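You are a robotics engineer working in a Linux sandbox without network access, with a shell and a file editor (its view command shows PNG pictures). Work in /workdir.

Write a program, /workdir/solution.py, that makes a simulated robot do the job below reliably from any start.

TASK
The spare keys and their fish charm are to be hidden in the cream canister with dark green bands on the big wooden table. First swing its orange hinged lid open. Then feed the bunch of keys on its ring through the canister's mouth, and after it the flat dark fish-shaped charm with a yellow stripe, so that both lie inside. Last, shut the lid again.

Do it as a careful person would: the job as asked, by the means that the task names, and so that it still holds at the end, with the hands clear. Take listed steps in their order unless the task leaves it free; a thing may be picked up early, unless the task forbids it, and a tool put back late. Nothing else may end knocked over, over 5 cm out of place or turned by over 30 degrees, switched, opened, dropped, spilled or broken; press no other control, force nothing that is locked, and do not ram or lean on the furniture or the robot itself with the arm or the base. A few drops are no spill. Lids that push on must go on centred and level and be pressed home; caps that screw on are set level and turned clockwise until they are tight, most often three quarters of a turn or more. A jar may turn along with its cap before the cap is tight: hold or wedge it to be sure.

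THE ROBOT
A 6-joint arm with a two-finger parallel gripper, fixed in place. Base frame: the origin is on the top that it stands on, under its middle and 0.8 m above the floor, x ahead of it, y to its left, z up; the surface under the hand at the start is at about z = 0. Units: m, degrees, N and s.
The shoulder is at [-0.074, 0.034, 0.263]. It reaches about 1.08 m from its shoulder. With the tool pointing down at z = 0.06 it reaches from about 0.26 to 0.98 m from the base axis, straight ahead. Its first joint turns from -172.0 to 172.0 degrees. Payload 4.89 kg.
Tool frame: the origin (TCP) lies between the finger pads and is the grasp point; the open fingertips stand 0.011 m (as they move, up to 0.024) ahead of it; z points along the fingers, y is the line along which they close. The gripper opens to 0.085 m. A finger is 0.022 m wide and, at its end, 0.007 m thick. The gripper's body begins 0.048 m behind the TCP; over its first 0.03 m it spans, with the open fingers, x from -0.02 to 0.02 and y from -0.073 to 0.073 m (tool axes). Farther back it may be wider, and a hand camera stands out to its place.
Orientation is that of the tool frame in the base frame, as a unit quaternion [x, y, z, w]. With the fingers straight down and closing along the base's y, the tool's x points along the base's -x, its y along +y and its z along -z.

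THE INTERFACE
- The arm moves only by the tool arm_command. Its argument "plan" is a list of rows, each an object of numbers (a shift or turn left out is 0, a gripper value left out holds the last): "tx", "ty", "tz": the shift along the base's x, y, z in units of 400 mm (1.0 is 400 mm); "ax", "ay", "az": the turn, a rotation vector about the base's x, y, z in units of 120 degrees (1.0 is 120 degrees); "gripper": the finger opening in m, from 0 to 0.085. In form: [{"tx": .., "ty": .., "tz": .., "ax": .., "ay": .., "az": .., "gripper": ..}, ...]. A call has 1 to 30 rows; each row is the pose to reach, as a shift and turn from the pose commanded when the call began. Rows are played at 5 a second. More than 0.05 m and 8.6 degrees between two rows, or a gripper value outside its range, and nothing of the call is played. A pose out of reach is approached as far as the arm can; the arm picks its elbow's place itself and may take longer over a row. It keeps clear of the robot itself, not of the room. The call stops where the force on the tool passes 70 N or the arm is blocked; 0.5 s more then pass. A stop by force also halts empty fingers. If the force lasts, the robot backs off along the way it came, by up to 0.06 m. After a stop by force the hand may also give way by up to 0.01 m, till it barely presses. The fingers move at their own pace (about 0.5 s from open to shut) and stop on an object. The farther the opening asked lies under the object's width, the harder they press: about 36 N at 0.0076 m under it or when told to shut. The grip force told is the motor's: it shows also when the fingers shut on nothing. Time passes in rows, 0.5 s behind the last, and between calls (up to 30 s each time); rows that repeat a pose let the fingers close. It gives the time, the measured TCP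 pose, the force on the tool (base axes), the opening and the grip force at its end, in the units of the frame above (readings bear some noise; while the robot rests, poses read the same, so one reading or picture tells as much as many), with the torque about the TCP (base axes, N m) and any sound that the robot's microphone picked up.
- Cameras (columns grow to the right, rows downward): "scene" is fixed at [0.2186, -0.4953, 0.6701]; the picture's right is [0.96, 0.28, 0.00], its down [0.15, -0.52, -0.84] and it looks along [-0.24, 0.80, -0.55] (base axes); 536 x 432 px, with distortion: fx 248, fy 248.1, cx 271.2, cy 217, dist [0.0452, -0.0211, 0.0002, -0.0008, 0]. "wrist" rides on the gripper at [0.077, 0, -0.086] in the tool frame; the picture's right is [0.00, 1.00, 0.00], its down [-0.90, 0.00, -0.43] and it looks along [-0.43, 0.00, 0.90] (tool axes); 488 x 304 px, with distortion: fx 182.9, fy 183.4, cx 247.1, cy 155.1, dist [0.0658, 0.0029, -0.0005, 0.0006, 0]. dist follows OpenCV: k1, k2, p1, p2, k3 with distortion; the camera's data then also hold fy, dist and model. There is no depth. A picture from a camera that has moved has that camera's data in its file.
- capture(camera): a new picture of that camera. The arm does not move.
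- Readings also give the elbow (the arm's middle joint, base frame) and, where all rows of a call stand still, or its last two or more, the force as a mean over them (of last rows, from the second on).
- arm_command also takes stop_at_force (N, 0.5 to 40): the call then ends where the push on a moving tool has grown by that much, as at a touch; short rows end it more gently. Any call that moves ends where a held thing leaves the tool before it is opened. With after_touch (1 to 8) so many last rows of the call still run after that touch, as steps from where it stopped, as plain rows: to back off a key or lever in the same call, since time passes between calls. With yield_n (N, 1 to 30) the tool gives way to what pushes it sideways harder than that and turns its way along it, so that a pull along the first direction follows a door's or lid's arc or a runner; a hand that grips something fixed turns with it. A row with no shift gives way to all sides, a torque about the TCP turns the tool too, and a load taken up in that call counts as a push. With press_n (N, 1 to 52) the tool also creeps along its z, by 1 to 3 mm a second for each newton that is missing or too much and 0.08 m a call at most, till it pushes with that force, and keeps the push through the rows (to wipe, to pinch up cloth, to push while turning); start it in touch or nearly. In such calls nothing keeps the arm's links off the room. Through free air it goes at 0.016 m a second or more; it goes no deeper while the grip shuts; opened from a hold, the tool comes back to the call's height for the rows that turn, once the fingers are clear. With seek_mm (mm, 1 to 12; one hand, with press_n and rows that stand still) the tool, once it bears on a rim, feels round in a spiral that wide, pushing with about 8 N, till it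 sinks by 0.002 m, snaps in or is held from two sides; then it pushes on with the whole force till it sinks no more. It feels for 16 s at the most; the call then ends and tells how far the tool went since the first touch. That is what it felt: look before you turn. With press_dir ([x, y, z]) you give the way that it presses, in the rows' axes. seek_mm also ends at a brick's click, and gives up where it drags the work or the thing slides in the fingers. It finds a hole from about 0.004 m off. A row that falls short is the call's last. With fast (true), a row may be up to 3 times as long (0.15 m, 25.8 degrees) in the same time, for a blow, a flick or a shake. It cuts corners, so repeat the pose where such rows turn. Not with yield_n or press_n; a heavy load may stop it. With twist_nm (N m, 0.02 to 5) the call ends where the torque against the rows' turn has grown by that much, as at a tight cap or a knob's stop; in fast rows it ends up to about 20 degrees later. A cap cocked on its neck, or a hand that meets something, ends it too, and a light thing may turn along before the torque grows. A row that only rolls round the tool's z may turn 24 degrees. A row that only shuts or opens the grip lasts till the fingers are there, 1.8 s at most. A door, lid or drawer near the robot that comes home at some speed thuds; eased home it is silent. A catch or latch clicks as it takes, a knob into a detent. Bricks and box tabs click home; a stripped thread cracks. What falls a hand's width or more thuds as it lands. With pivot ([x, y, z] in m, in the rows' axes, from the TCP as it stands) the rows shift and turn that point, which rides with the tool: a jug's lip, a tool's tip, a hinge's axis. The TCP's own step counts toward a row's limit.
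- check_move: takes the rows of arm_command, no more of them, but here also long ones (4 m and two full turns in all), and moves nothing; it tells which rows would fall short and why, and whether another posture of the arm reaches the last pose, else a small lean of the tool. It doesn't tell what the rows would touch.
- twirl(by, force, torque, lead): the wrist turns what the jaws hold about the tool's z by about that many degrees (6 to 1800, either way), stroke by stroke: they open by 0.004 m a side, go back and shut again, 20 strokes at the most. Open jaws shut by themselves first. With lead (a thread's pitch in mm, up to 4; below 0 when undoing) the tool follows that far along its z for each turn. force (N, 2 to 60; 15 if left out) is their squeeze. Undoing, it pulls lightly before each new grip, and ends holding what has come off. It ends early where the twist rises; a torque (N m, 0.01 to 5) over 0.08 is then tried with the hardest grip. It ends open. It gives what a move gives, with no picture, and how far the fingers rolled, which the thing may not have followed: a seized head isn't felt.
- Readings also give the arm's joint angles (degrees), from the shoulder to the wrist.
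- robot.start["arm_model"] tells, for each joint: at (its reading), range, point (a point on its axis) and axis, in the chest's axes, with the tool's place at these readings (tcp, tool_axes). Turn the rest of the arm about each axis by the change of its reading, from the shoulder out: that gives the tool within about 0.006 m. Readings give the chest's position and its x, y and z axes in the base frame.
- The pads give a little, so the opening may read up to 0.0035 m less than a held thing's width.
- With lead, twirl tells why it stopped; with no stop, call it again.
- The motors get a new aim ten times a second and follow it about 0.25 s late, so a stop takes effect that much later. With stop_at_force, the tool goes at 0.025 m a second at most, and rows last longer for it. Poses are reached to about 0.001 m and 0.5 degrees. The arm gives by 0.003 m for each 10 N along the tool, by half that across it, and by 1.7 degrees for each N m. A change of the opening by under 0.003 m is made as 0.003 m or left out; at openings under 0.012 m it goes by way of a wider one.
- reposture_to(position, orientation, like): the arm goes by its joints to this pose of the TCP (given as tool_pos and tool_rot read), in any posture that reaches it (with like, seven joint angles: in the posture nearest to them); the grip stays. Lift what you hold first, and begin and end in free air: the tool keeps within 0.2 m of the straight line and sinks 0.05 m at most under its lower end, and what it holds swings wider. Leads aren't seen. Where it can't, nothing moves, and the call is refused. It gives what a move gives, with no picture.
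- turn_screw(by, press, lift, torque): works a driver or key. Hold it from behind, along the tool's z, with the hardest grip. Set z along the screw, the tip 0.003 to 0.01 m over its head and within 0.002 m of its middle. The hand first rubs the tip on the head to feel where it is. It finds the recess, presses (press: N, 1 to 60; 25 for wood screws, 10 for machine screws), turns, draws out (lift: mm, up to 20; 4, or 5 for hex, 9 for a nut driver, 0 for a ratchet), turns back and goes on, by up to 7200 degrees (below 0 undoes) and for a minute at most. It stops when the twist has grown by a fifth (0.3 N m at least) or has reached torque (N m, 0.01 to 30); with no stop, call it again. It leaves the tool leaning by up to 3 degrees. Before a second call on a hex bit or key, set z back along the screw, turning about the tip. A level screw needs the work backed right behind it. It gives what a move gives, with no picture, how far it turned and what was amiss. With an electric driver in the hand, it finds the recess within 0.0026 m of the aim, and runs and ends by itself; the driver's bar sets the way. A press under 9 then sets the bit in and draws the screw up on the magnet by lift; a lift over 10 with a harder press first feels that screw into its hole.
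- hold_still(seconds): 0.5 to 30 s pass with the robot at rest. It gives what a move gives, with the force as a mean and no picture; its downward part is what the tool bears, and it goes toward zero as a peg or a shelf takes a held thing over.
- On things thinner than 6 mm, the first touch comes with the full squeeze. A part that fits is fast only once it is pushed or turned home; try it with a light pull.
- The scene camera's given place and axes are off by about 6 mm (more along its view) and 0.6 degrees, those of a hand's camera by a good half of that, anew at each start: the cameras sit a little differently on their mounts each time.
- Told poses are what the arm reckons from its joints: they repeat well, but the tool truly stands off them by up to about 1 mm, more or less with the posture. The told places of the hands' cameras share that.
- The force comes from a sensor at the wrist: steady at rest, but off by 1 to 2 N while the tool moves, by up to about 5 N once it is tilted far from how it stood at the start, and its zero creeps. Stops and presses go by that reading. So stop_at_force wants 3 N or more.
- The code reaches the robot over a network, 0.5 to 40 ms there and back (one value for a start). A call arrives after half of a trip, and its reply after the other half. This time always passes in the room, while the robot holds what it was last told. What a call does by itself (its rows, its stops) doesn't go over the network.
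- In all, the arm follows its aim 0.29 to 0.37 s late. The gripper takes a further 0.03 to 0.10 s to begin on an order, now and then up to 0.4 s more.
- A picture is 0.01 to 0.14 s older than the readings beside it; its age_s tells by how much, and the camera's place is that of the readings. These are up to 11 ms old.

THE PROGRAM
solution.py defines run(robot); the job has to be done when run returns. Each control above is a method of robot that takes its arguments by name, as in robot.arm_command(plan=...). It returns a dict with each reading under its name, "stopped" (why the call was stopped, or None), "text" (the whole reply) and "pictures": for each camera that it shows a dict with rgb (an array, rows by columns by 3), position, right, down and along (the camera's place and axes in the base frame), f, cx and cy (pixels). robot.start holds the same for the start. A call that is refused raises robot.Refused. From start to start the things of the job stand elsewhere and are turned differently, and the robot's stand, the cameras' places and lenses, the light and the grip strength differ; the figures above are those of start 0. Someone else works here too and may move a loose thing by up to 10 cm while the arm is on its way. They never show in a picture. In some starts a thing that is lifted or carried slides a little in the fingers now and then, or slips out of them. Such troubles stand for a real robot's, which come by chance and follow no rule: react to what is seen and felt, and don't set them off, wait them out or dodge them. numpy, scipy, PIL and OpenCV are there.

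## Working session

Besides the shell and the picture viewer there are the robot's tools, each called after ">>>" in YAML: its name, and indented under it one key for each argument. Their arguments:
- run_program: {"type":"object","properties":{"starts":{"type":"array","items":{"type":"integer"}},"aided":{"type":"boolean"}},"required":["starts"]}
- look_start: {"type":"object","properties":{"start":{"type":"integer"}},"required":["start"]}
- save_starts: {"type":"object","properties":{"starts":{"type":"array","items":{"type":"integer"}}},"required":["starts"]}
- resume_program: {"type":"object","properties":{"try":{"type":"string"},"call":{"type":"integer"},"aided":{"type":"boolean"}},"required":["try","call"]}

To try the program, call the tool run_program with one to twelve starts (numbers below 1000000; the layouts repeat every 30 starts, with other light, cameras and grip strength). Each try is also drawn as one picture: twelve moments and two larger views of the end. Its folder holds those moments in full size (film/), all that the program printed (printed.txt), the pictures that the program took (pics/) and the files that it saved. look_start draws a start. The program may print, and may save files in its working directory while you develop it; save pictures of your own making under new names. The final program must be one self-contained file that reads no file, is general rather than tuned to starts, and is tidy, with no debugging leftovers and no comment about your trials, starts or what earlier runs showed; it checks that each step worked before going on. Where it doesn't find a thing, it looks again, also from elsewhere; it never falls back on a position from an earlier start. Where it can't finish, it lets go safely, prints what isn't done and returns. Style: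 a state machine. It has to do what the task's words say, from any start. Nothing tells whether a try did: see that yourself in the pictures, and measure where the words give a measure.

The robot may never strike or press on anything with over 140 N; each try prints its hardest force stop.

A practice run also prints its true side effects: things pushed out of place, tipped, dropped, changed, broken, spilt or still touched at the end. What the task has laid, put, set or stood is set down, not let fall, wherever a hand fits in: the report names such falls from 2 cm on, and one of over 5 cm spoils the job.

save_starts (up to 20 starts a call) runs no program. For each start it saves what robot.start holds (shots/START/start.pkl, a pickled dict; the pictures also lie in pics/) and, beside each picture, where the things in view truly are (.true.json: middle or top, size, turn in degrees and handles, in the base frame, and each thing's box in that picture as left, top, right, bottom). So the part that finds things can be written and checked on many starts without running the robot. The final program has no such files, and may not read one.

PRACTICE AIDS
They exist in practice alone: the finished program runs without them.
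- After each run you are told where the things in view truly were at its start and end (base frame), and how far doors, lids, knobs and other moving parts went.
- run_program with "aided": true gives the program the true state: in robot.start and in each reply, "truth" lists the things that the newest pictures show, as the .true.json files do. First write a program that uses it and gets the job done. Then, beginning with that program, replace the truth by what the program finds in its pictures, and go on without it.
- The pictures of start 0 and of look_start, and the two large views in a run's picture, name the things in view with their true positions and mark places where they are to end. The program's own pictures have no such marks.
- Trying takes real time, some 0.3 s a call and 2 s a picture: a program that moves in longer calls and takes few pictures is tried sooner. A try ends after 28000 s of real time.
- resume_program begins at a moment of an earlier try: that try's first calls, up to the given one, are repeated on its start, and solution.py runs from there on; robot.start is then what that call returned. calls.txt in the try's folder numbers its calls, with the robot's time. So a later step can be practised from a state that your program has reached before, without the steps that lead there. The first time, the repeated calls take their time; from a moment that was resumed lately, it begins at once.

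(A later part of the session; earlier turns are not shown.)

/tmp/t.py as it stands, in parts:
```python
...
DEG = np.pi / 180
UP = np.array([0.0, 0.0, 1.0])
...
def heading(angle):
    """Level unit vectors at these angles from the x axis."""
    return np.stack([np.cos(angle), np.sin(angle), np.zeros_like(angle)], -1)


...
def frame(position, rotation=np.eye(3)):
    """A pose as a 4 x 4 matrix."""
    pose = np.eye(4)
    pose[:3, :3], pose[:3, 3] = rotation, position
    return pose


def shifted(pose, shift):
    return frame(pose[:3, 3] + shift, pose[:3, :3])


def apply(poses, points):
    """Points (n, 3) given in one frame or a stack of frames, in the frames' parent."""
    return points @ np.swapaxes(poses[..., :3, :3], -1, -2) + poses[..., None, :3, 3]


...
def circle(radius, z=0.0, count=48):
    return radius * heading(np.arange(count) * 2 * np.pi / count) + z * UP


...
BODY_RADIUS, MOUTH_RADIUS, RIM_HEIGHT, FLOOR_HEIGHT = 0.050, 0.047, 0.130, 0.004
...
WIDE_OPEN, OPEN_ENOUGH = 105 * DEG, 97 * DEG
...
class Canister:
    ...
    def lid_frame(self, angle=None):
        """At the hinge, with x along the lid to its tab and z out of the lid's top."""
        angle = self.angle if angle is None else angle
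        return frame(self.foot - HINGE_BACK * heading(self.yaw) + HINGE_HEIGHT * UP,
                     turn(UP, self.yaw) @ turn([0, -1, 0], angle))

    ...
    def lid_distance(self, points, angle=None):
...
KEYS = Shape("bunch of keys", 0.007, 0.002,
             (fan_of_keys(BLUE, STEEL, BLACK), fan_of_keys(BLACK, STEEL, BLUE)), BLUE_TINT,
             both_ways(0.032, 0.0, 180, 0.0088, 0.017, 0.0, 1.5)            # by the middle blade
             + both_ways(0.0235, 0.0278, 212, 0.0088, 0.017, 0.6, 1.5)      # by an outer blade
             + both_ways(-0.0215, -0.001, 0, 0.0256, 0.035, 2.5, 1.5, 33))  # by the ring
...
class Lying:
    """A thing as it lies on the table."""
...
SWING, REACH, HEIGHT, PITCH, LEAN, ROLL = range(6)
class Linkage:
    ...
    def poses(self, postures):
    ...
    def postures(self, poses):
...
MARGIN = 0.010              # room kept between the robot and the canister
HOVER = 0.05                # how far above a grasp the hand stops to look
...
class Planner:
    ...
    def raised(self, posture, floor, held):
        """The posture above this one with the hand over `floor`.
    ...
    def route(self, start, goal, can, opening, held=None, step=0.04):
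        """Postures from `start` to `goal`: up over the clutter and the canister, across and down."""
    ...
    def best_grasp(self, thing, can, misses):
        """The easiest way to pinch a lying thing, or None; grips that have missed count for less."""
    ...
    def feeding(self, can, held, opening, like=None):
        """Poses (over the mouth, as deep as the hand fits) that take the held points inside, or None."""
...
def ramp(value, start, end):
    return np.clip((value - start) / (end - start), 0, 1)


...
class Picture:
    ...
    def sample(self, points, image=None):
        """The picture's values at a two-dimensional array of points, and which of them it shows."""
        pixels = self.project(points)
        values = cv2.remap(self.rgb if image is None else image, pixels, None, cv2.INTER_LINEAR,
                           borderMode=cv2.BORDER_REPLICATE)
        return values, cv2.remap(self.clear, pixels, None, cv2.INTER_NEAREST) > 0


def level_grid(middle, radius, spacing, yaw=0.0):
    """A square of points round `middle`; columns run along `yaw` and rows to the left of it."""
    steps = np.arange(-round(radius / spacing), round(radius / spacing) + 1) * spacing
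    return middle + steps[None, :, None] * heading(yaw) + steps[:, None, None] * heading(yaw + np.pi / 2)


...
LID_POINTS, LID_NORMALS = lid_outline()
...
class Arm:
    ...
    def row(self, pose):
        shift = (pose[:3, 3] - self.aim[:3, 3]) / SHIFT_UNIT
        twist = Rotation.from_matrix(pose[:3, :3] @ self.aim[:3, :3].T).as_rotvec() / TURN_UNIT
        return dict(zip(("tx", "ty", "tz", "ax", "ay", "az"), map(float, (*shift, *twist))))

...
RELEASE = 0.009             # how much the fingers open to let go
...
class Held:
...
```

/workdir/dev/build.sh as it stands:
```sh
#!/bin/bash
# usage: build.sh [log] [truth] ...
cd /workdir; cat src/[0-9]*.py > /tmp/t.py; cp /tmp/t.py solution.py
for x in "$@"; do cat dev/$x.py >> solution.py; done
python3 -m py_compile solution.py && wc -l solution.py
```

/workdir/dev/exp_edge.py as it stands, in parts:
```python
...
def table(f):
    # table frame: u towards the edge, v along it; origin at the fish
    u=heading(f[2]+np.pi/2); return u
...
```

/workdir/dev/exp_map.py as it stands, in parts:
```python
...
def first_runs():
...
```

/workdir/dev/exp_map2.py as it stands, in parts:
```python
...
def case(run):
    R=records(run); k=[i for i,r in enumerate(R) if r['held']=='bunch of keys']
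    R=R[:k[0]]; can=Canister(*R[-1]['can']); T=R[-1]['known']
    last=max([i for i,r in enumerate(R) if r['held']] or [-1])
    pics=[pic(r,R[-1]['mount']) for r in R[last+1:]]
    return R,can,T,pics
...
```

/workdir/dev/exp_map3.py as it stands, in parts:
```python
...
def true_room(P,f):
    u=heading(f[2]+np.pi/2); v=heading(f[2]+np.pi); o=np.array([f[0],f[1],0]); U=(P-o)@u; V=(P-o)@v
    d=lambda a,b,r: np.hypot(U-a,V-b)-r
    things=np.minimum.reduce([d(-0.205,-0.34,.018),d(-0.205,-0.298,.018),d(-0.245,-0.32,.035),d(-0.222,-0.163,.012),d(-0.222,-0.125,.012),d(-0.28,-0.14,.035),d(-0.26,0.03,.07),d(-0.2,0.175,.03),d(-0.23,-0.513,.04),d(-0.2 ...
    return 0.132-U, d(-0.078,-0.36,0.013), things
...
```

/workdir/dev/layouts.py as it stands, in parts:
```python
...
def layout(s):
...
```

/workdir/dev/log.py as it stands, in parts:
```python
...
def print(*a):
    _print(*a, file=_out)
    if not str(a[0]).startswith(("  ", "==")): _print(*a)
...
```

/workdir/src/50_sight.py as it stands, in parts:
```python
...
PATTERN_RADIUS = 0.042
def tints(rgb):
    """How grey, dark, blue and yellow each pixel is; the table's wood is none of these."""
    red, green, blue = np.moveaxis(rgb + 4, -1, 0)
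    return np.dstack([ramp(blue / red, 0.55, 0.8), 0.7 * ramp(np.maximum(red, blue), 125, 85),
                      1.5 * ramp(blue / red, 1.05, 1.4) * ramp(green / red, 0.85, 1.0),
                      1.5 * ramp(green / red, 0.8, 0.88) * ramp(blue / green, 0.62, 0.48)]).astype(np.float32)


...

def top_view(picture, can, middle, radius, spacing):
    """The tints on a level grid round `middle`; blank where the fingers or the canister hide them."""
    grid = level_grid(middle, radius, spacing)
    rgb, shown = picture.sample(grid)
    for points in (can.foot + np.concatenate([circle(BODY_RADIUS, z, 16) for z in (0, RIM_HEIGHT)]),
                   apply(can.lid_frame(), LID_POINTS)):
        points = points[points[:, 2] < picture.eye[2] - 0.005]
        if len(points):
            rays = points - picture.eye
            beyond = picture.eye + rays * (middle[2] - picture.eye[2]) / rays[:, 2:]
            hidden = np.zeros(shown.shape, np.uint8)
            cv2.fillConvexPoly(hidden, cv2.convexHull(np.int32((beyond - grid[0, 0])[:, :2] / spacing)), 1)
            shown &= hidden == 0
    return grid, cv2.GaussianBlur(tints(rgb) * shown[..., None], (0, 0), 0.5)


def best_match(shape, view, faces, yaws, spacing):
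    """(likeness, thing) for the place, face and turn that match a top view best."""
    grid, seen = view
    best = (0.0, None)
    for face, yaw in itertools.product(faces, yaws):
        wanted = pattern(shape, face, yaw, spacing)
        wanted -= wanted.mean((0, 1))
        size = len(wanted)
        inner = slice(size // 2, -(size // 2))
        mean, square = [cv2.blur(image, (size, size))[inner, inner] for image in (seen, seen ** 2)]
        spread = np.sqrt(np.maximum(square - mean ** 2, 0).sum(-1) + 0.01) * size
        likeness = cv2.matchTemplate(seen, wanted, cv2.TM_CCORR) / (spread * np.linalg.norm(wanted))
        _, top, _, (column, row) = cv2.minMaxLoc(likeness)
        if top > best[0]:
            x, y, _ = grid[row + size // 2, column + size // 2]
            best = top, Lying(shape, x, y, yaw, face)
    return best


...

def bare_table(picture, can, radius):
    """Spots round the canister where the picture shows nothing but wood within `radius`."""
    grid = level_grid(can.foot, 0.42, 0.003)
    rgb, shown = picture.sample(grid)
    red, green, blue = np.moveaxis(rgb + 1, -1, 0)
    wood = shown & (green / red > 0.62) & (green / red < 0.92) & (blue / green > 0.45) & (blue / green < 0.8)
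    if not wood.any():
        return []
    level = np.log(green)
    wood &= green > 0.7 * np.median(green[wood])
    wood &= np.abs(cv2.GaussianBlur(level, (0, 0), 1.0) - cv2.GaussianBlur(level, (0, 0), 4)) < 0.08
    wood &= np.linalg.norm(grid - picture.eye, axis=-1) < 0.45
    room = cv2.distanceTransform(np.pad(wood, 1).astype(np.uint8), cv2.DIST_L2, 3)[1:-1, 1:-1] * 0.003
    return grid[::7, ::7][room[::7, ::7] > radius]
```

```bash
cd /workdir; python3 - <<'EOF'
s=open('src/50_sight.py').read()
old=s[s.index('def top_view'):s.index('def best_match')]
new='''def sample_table(picture, can, grid):
    """The colours on a level grid, and where neither the fingers nor the canister hide it."""
    rgb, shown = picture.sample(grid)
    corner, spacing = grid[0, 0], grid[0, 1, 0] - grid[0, 0, 0]
    for points in (can.foot + np.concatenate([circle(BODY_RADIUS, z, 16) for z in (0, RIM_HEIGHT)]),
                   apply(can.lid_frame(), LID_POINTS)):
        points = points[points[:, 2] < picture.eye[2] - 0.005]
        if len(points):
            rays = points - picture.eye
            beyond = picture.eye + rays * (corner[2] - picture.eye[2]) / rays[:, 2:]
            hidden = np.zeros(shown.shape, np.uint8)
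            cv2.fillConvexPoly(hidden, cv2.convexHull(np.int32((beyond - corner)[:, :2] / spacing)), 1)
            shown &= hidden == 0
    return rgb, shown


def top_view(picture, can, middle, radius, spacing):
    """The tints on a level grid round `middle`; blank where it is hidden."""
    grid = level_grid(middle, radius, spacing)
    rgb, shown = sample_table(picture, can, grid)
    return grid, cv2.GaussianBlur(tints(rgb) * shown[..., None], (0, 0), 0.5)


'''
s=s.replace(old,new)
old=s[s.index('def bare_table'):]
new='''class TableMap:
    """Where the table round the canister is bare wood. The pictures vote, those from right above a spot most."""
    RADIUS, SPACING = 0.52, 0.004

    def __init__(self, pictures, can, vacated):
        self.grid = level_grid(can.foot, self.RADIUS, self.SPACING)
        votes = np.zeros(self.grid.shape[:2])
        for picture in pictures:
            rgb, shown = sample_table(picture, can, self.grid)
            red, green, blue = np.moveaxis(rgb + 1, -1, 0)
            level = np.log(green)
            wood = ((green / red > 0.62) & (green / red < 0.92) & (blue / green > 0.42) & (blue / green < 0.8)
                    & (np.abs(cv2.GaussianBlur(level, (0, 0), 0.8) - cv2.GaussianBlur(level, (0, 0), 3)) < 0.11))
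            steepness = picture.eye[2] / np.linalg.norm(self.grid - picture.eye, axis=-1)
            votes += np.where(wood, 1, -0.7) * (shown & (steepness > 0.5)) * steepness ** 2
        bare = votes > 0
        for middle, radius in ((can.foot, BODY_RADIUS + 0.03), (vacated, PATTERN_RADIUS + 0.008)):
            bare |= np.linalg.norm((self.grid - middle)[..., :2], axis=-1) < radius
        self.distances = cv2.distanceTransform(np.pad(bare[1:-1, 1:-1], 1).astype(np.uint8), cv2.DIST_L2, 3)

    def room(self, points):
        """How far the bare table reaches round the spots under these points."""
        cells = np.clip(np.round((points - self.grid[0, 0]) / self.SPACING), 0, len(self.grid) - 1).astype(int)
        return self.distances[cells[..., 1], cells[..., 0]] * self.SPACING


'''
s=s.replace(old,old+new)
open('src/50_sight.py','w').write(s)
EOF
dev/build.sh; cat > dev/exp_carry2.py <<'EOF'
import sys,time; sys.path.insert(0,'/workdir/dev')
from exp_map3 import *
got=first_runs()
rng=np.random.default_rng(0); SC=rng.exponential(1,1500)[:,None]*heading(rng.uniform(0,7,1500))
def risk(pts,f,can):
    land=pts[:,None]+0.22*pts[:,2,None,None]*SC; e,c,t=true_room(land,f)
    return np.mean(np.where(e<0.005,1,np.where(c<0.025,0.4,np.where(t<0.02,0.15,0))),1)
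class P2(Planner):
    def ways(self,first,last,held):
        if self.par: 
            for n,w in enumerate(self.low_ways(first,last,held)): self.n=n; yield w
        self.n=-1
        yield from super().ways(first,last,held)
    def low_ways(self,first,last,held):
        side,base,scale,floor=self.par; can,table=self.can,self.table
        start,goal=self.linkage.poses(np.array([first,last]))[:,:3,3]
        rises=start*[1,1,0]+goal[2]*UP+np.concatenate([np.zeros((1,3))]+[circle(r,count=12) for r in side])
        d=np.linalg.norm((rises-can.foot)[:,:2],axis=1); rises=rises[d>=min(d[0],0.21)]
        turns=can.foot+np.concatenate([circle(r,goal[2],18) for r in (0.07,0.11,0.15,0.19)])
        stops=np.array([[start,a,b,goal] for a in rises for b in turns])
        pts=np.linspace(stops[:,:-1],stops[:,1:],12)
        cost=((np.exp(-table.room(pts)/(scale*pts[...,2]))+base).mean(0)*np.linalg.norm(np.diff(stops,axis=1),axis=-1)).sum(-1)
        clear=can.lid_distance(pts[:,:,1]+0.03*UP).min(0)>0.045
        order=[k for k in np.argsort(cost) if clear[k]]
        for k in order[:25]:
            for part in (0.7,0.0,1.0):
                out=[]
                for p,spot in ((first,stops[k,1]),(first+part*(last-first),stops[k,2])):
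                    pose=self.linkage.poses(p); q=self.linkage.postures(frame([spot[0],spot[1],0.1],pose[:3,:3])); q[PITCH:]=p[PITCH:]
                    out.append(self.raised(q,floor,held))
                yield [first,*out,last],2*MARGIN
pars=[None,((),0.1,0.25,0.16),((),0.3,0.25,0.16),((0.06,),0.1,0.25,0.16),((0.05,0.09),0.1,0.25,0.16),((0.05,0.09),0.3,0.25,0.16)]
tot=[]
for s in range(30):
    R,can,T,pics=case(got[s]); d,c,k,f=layout(s); P=P2(d)
    K=Lying(KEYS,*k); kk=T['bunch of keys']; can=Canister(*c,WIDE_OPEN) if s==12 else can
    if s!=12: K=Lying(KEYS,*kk['centre'][:2],kk['yaw']*DEG)
    g=P.best_grasp(K,can,Counter())
    h=Held(K,g.pose,g.grip.width); over,_=P.feeding(can,h.points,h.width+RELEASE); now=shifted(g.pose,HOVER*UP)
    P.can=can; P.table=TableMap(pics,can,K.pose[:3,3]); row=[]; txt=''
    for par in pars:
        P.par=par; t0=time.process_time(); r=P.route(now,over,can,h.width,h.points,0.025); dt=time.process_time()-t0
        Tt=P.linkage.poses(r); pts=Tt[:,:3,3]-0.022*UP; pts=pts[np.linalg.norm((pts-can.foot)[:,:2],axis=1)>0.04]
        rk=risk(pts,f,can); row.append((rk.sum(),rk.mean(),rk[:15].mean(),dt)); txt+=' | %2d z%.2f %2.0f'%(P.n,pts[:,2].max(),100*rk.mean())
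    print('%2d'%s,txt); tot.append(row)
print(np.mean(tot,0).T)
EOF
time python3 dev/exp_carry2.py
```

```text
1631 solution.py
 0  | -1 z0.28  3 | -1 z0.28  3 | -1 z0.28  3 | -1 z0.28  3 | -1 z0.28  3 | -1 z0.28  3
 1  | -1 z0.17  2 |  0 z0.17  1 |  0 z0.17  1 |  0 z0.17  1 |  0 z0.17  1 |  0 z0.17  1
 2  | -1 z0.17  0 |  0 z0.18  0 |  0 z0.18  0 |  0 z0.18  0 |  0 z0.18  0 |  0 z0.18  0
 3  | -1 z0.17  4 |  0 z0.17  4 |  0 z0.17  4 |  0 z0.17  1 |  0 z0.17  1 |  0 z0.17  1
 4  | -1 z0.17  5 |  0 z0.17  3 |  0 z0.17  3 |  0 z0.17  2 |  0 z0.17  2 |  0 z0.17  2
 5  | -1 z0.17  3 |  0 z0.17  2 |  0 z0.17  2 |  0 z0.17  2 |  0 z0.17  2 |  0 z0.17  2
 6  | -1 z0.17 34 |  0 z0.17 34 |  0 z0.17 36 |  0 z0.17 34 |  0 z0.17 34 |  0 z0.17 36
 7  | -1 z0.19 18 |  5 z0.18 14 |  2 z0.18 14 | 14 z0.18  7 | 14 z0.18  5 | 23 z0.18  5
 8  | -1 z0.18  1 |  0 z0.18  1 |  0 z0.18  1 |  0 z0.18  2 |  0 z0.18  1 |  0 z0.18  1
 9  | -1 z0.17  4 |  0 z0.17  4 |  0 z0.17  4 |  0 z0.17  1 |  0 z0.17  1 |  0 z0.17  1
10  | -1 z0.26  3 |  0 z0.19  1 |  0 z0.19  1 |  0 z0.18  0 |  0 z0.18  0 |  0 z0.18  0
11  | -1 z0.17  0 |  0 z0.17  0 |  0 z0.17  0 |  0 z0.17  1 |  0 z0.17  1 |  0 z0.17  1
12  | -1 z0.32 13 | -1 z0.32 13 | -1 z0.32 13 | -1 z0.32 13 | -1 z0.32 13 | -1 z0.32 13
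13  | -1 z0.17  1 |  0 z0.18  1 |  0 z0.18  1 |  0 z0.18  1 |  0 z0.18  1 |  0 z0.18  1
14  | -1 z0.17  4 |  0 z0.17  1 |  0 z0.17  1 |  0 z0.17  1 |  0 z0.17  1 |  0 z0.17  1
15  | -1 z0.25  4 | 21 z0.17  3 | 18 z0.17  3 | -1 z0.25  4 | -1 z0.25  4 | -1 z0.25  4
16  | -1 z0.17  5 |  0 z0.17  3 |  0 z0.17  4 |  0 z0.17  1 |  0 z0.17  1 |  1 z0.16  2
17  | -1 z0.28  5 | 42 z0.17  1 | 45 z0.17  1 | -1 z0.28  5 | -1 z0.28  5 | -1 z0.28  5
18  | -1 z0.28  2 | 32 z0.17  1 | 33 z0.17  0 | 47 z0.17  0 | 65 z0.17  0 | -1 z0.28  2
19  | -1 z0.17  1 |  0 z0.17  2 |  0 z0.17  2 |  0 z0.17  1 |  0 z0.17  1 |  0 z0.17  2
20  | -1 z0.22  2 | 30 z0.17  2 | 27 z0.17  2 | 60 z0.17  1 | 54 z0.17  2 | 30 z0.17  2
21  | -1 z0.22  9 |  0 z0.17  2 |  0 z0.17  2 |  0 z0.17  2 |  0 z0.17  1 |  0 z0.17  2
22  | -1 z0.18  6 |  0 z0.18  6 |  0 z0.18  6 |  0 z0.18  3 |  0 z0.18  2 |  0 z0.18  2
23  | -1 z0.18  1 |  0 z0.18  1 |  0 z0.18  1 |  0 z0.18  1 |  0 z0.19  1 |  0 z0.18  1
24  | -1 z0.17  4 |  0 z0.17  3 |  0 z0.17  3 |  0 z0.17  1 |  0 z0.17  1 |  0 z0.17  1
25  | -1 z0.28  5 | -1 z0.28  5 | -1 z0.28  5 | -1 z0.28  5 | -1 z0.28  5 | -1 z0.28  5
26  | -1 z0.28  9 | 47 z0.17 27 | 50 z0.17 27 | -1 z0.28  9 | -1 z0.28  9 | -1 z0.28  9
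27  | -1 z0.17  1 |  0 z0.18  1 |  0 z0.18  1 |  0 z0.18  1 |  0 z0.18  0 |  0 z0.18  1
28  | -1 z0.25  4 |  2 z0.17  1 |  2 z0.17  1 |  2 z0.17  1 |  0 z0.17  3 |  2 z0.17  1
29  | -1 z0.17  5 |  0 z0.17  3 |  0 z0.17  4 |  0 z0.17  2 |  0 z0.17  2 |  0 z0.17  3
[[1.1443 1.1923 1.199  0.8273 0.7852 0.7975]
 [0.0521 0.0477 0.0493 0.0361 0.0348 0.0366]
 [0.0547 0.0471 0.0486 0.036  0.0344 0.0359]
 [0.0459 0.1858 0.1798 0.3478 0.3529 0.352 ]]
real	1m13.887s
user	1m13.361s
sys	0m0.409s
```

```bash
cd /workdir; python3 - <<'EOF'
s=open('dev/exp_carry2.py').read()
old=s[s.index('    def low_ways'):s.index('tot=[]')]
new='''    def low_ways(self,first,last,held):
        side,base,scale,keep,pen=self.par; can,table=self.can,self.table
        start,goal=self.linkage.poses(np.array([first,last]))[:,:3,3]
        rises=start*[1,1,0]+np.concatenate([np.zeros((1,3))]+[circle(r,count=12) for r in side])
        d=np.linalg.norm((rises-can.foot)[:,:2],axis=1); rises=rises[d>=min(d[0]-keep,0.21)]
        turns=can.foot+np.concatenate([circle(r,count=18) for r in (0.07,0.12,0.17,0.22)])
        stops=np.array([[start,a+z*UP,b+z*UP,goal] for a in rises for b in turns for z in (0.185,0.24,0.3)])
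        stops=np.insert(stops,3,goal*[1,1,0]+np.maximum(stops[:,2,2:],goal[2])*UP,axis=1)
        pts=np.linspace(stops[:,:-1],stops[:,1:],10)
        lid=can.lid_distance(pts[:,:,1:3]+0.0*UP).min((0,2))
        cost=((np.exp(-table.room(pts)/(scale*pts[...,2]))+base).mean(0)*np.linalg.norm(np.diff(stops,axis=1),axis=-1)).sum(-1)
        cost+=pen*ramp(lid,0.075,0.04)
        order=[k for k in np.argsort(cost) if lid[k]>0.04]
        for k in order[:400:4]:
            for part in (0.7,0.0):
                out=[]
                for p,spot in ((first,stops[k,1]),(first+part*(last-first),stops[k,2]),(last,stops[k,3])):
                    pose=self.linkage.poses(p); q=self.linkage.postures(frame([spot[0],spot[1],0.1],pose[:3,:3])); q[PITCH:]=p[PITCH:]
                    out.append(self.raised(q,max(spot[2]-0.025,0),held))
                if goal[2]>=stops[k,2,2]: out[2]=last
                yield [first,first,*out,last] if 0 else [first,*out,last,last],2*MARGIN
pars=[None,((),0.1,0.25,0,0.03),((0.05,0.09),0.1,0.25,0,0.03),((0.05,0.09),0.1,0.25,0.04,0.03),((0.05,0.09),0.03,0.25,0.04,0.03),((0.05,0.09),0.1,0.25,0.09,0.03)]
'''
s=s.replace(old,new); open('dev/exp_carry2.py','w').write(s)
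EOF
time python3 dev/exp_carry2.py
```

```text
 0  | -1 z0.28  3 | -1 z0.28  3 | 14 z0.19  3 | 20 z0.19  3 | 36 z0.19  2 | 20 z0.19  3
 1  | -1 z0.17  2 |  0 z0.17  1 |  0 z0.17  1 |  0 z0.17  1 |  0 z0.17  1 |  0 z0.17  1
 2  | -1 z0.17  0 |  0 z0.18  0 |  0 z0.18  0 |  8 z0.18  0 |  4 z0.18  0 |  4 z0.18  0
 3  | -1 z0.17  4 |  0 z0.17  2 |  0 z0.17  1 |  0 z0.17  1 |  0 z0.17  1 |  0 z0.17  1
 4  | -1 z0.17  5 |  0 z0.17  3 |  0 z0.17  2 |  0 z0.17  1 |  0 z0.17  1 |  0 z0.17  2
 5  | -1 z0.17  3 |  0 z0.17  2 |  0 z0.17  2 |  0 z0.17  2 |  0 z0.17  2 |  0 z0.17  1
 6  | -1 z0.17 34 |  0 z0.17 36 |  0 z0.17 36 |  0 z0.17 16 |  0 z0.17 16 |  0 z0.17 10
 7  | -1 z0.19 18 |  0 z0.18 17 |  8 z0.18  8 |  4 z0.18  5 |  6 z0.18  6 | 10 z0.18  8
 8  | -1 z0.18  1 |  0 z0.18  1 |  0 z0.18  1 |  0 z0.18  1 |  0 z0.18  1 |  0 z0.18  1
 9  | -1 z0.17  4 |  0 z0.17  4 |  0 z0.17  1 |  0 z0.17  1 |  0 z0.17  1 |  0 z0.17  1
10  | -1 z0.26  3 |  0 z0.18  1 |  0 z0.18  0 |  0 z0.18  0 |  0 z0.18  0 |  0 z0.18  0
11  | -1 z0.17  0 |  0 z0.17  0 |  0 z0.17  1 |  0 z0.17  0 |  0 z0.17  0 |  4 z0.17  0
12  | -1 z0.32 13 | -1 z0.32 13 | 48 z0.19  1 | 38 z0.24  7 | 54 z0.19  1 | 100 z0.24  2
13  | -1 z0.17  1 |  0 z0.18  1 |  0 z0.18  1 |  2 z0.18  1 |  2 z0.18  1 | 14 z0.18  1
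14  | -1 z0.17  4 |  0 z0.17  1 |  0 z0.17  1 |  0 z0.17  1 |  0 z0.17  1 |  0 z0.17  1
15  | -1 z0.25  4 |  4 z0.17  7 |  2 z0.17  4 |  2 z0.17  4 |  4 z0.17  4 |  6 z0.17  4
16  | -1 z0.17  5 |  0 z0.17  4 |  0 z0.17  1 |  0 z0.17  1 |  0 z0.17  1 |  0 z0.17  2
17  | -1 z0.28  5 |  4 z0.22  2 | 14 z0.17  2 |  6 z0.17  2 | 24 z0.22  2 | 14 z0.22  2
18  | -1 z0.28  2 | 13 z0.17  1 |  4 z0.17  1 |  2 z0.17  0 |  2 z0.17  0 |  2 z0.17  0
19  | -1 z0.17  1 |  0 z0.17  2 |  0 z0.17  1 |  0 z0.17  1 |  0 z0.17  1 |  0 z0.17  1
20  | -1 z0.22  2 |  4 z0.17  2 |  0 z0.17  2 |  0 z0.17  2 |  0 z0.17  2 |  0 z0.17  2
21  | -1 z0.22  9 |  0 z0.17  2 |  0 z0.17  2 |  0 z0.17  2 |  0 z0.17  2 |  0 z0.17  2
22  | -1 z0.18  6 |  0 z0.18  6 |  0 z0.18  2 |  0 z0.18  2 |  0 z0.18  2 |  0 z0.18  1
23  | -1 z0.18  1 |  0 z0.18  1 |  0 z0.19  1 |  0 z0.19  1 |  0 z0.19  1 |  0 z0.18  1
24  | -1 z0.17  4 |  0 z0.17  3 |  0 z0.17  1 |  0 z0.17  1 |  0 z0.17  1 |  0 z0.17  1
25  | -1 z0.28  5 |  4 z0.28  4 | 10 z0.17  2 | 21 z0.17  1 |  8 z0.17  2 | 16 z0.17  2
26  | -1 z0.28  9 |  4 z0.28  7 | 10 z0.28  5 | 10 z0.28  5 | 14 z0.28  5 | 12 z0.28  5
27  | -1 z0.17  1 |  0 z0.18  1 |  0 z0.18  0 |  0 z0.18  0 |  0 z0.18  0 |  2 z0.18  0
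28  | -1 z0.25  4 |  0 z0.17  1 |  0 z0.17  3 |  0 z0.17  2 |  0 z0.17  2 |  4 z0.17  1
29  | -1 z0.17  5 |  0 z0.17  4 |  0 z0.17  3 |  0 z0.17  3 |  0 z0.17  3 |  0 z0.17  3
[[1.1443 1.0087 0.5718 0.4857 0.4438 0.4428]
 [0.0521 0.0443 0.029  0.0223 0.0209 0.0196]
 [0.0547 0.049  0.0279 0.0225 0.0201 0.0188]
 [0.0455 0.0821 0.1132 0.1182 0.1275 0.148 ]]
real	0m46.451s
user	0m46.132s
sys	0m0.405s
```

```bash
cd /workdir; ls; ls dev; wc -l src/*.py solution.py; diff solution.py dev/solution_v1.py; cat dev/build.sh
```

```text
__pycache__
dev
pics
runs
shots
solution.py
src
start0
survey.py
base.py
brief.py
build.sh
cal.pkl
data.py
exp1.py
exp_carry.py
exp_carry2.py
exp_clut.py
exp_edge.py
exp_edge2.py
exp_head.py
exp_hold.py
exp_keys.py
exp_lift.py
exp_map.py
exp_map2.py
exp_map3.py
exp_path.py
exp_ref.py
exp_route.py
exp_scatter.py
exp_slide.py
exp_slip.py
hard.pkl
inside.py
layouts.py
log.py
mont.py
ref_fish.npy
ref_keys.npy
showpics.py
sim2.py
sim3.py
sim4.py
sim5.py
sim_moved.py
solution_v1.py
src_v1
test_can.py
test_find.py
test_fit.py
truth.py
verify.py
vis.py
    93 src/00_head.py
   110 src/10_models.py
    90 src/15_things.py
    87 src/20_kin.py
   280 src/30_plan.py
    73 src/40_picture.py
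   177 src/45_cansight.py
   166 src/50_sight.py
    72 src/60_arm.py
   483 src/70_job.py
  1631 solution.py
  3262 total
941,942c941,943
< def sample_table(picture, can, grid):
<     """The colours on a level grid, and where neither the fingers nor the canister hide it."""
---
> def top_view(picture, can, middle, radius, spacing):
>     """The tints on a level grid round `middle`; blank where the fingers or the canister hide them."""
>     grid = level_grid(middle, radius, spacing)
944d944
<     corner, spacing = grid[0, 0], grid[0, 1, 0] - grid[0, 0, 0]
950c950
<             beyond = picture.eye + rays * (corner[2] - picture.eye[2]) / rays[:, 2:]
---
>             beyond = picture.eye + rays * (middle[2] - picture.eye[2]) / rays[:, 2:]
952c952
<             cv2.fillConvexPoly(hidden, cv2.convexHull(np.int32((beyond - corner)[:, :2] / spacing)), 1)
---
>             cv2.fillConvexPoly(hidden, cv2.convexHull(np.int32((beyond - grid[0, 0])[:, :2] / spacing)), 1)
954,960d953
<     return rgb, shown
< 
< 
< def top_view(picture, can, middle, radius, spacing):
<     """The tints on a level grid round `middle`; blank where it is hidden."""
<     grid = level_grid(middle, radius, spacing)
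<     rgb, shown = sample_table(picture, can, grid)
1049,1074d1041
< 
< 
< class TableMap:
<     """Where the table round the canister is bare wood. The pictures vote, those from right above a spot most."""
<     RADIUS, SPACING = 0.52, 0.004
< 
<     def __init__(self, pictures, can, vacated):
<         self.grid = level_grid(can.foot, self.RADIUS, self.SPACING)
<         votes = np.zeros(self.grid.shape[:2])
<         for picture in pictures:
<             rgb, shown = sample_table(picture, can, self.grid)
<             red, green, blue = np.moveaxis(rgb + 1, -1, 0)
<             level = np.log(green)
<             wood = ((green / red > 0.62) & (green / red < 0.92) & (blue / green > 0.42) & (blue / green < 0.8)
<                     & (np.abs(cv2.GaussianBlur(level, (0, 0), 0.8) - cv2.GaussianBlur(level, (0, 0), 3)) < 0.11))
<             steepness = picture.eye[2] / np.linalg.norm(self.grid - picture.eye, axis=-1)
<             votes += np.where(wood, 1, -0.7) * (shown & (steepness > 0.5)) * steepness ** 2
<         bare = votes > 0
<         for middle, radius in ((can.foot, BODY_RADIUS + 0.03), (vacated, PATTERN_RADIUS + 0.008)):
<             bare |= np.linalg.norm((self.grid - middle)[..., :2], axis=-1) < radius
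<         self.distances = cv2.distanceTransform(np.pad(bare[1:-1, 1:-1], 1).astype(np.uint8), cv2.DIST_L2, 3)
< 
<     def room(self, points):
<         """How far the bare table reaches round the spots under these points."""
<         cells = np.clip(np.round((points - self.grid[0, 0]) / self.SPACING), 0, len(self.grid) - 1).astype(int)
<         return self.distances[cells[..., 1], cells[..., 0]] * self.SPACING
#!/bin/bash
# usage: build.sh [log] [truth] ...
cd /workdir; cat src/[0-9]*.py > /tmp/t.py; cp /tmp/t.py solution.py
for x in "$@"; do cat dev/$x.py >> solution.py; done
python3 -m py_compile solution.py && wc -l solution.py
```

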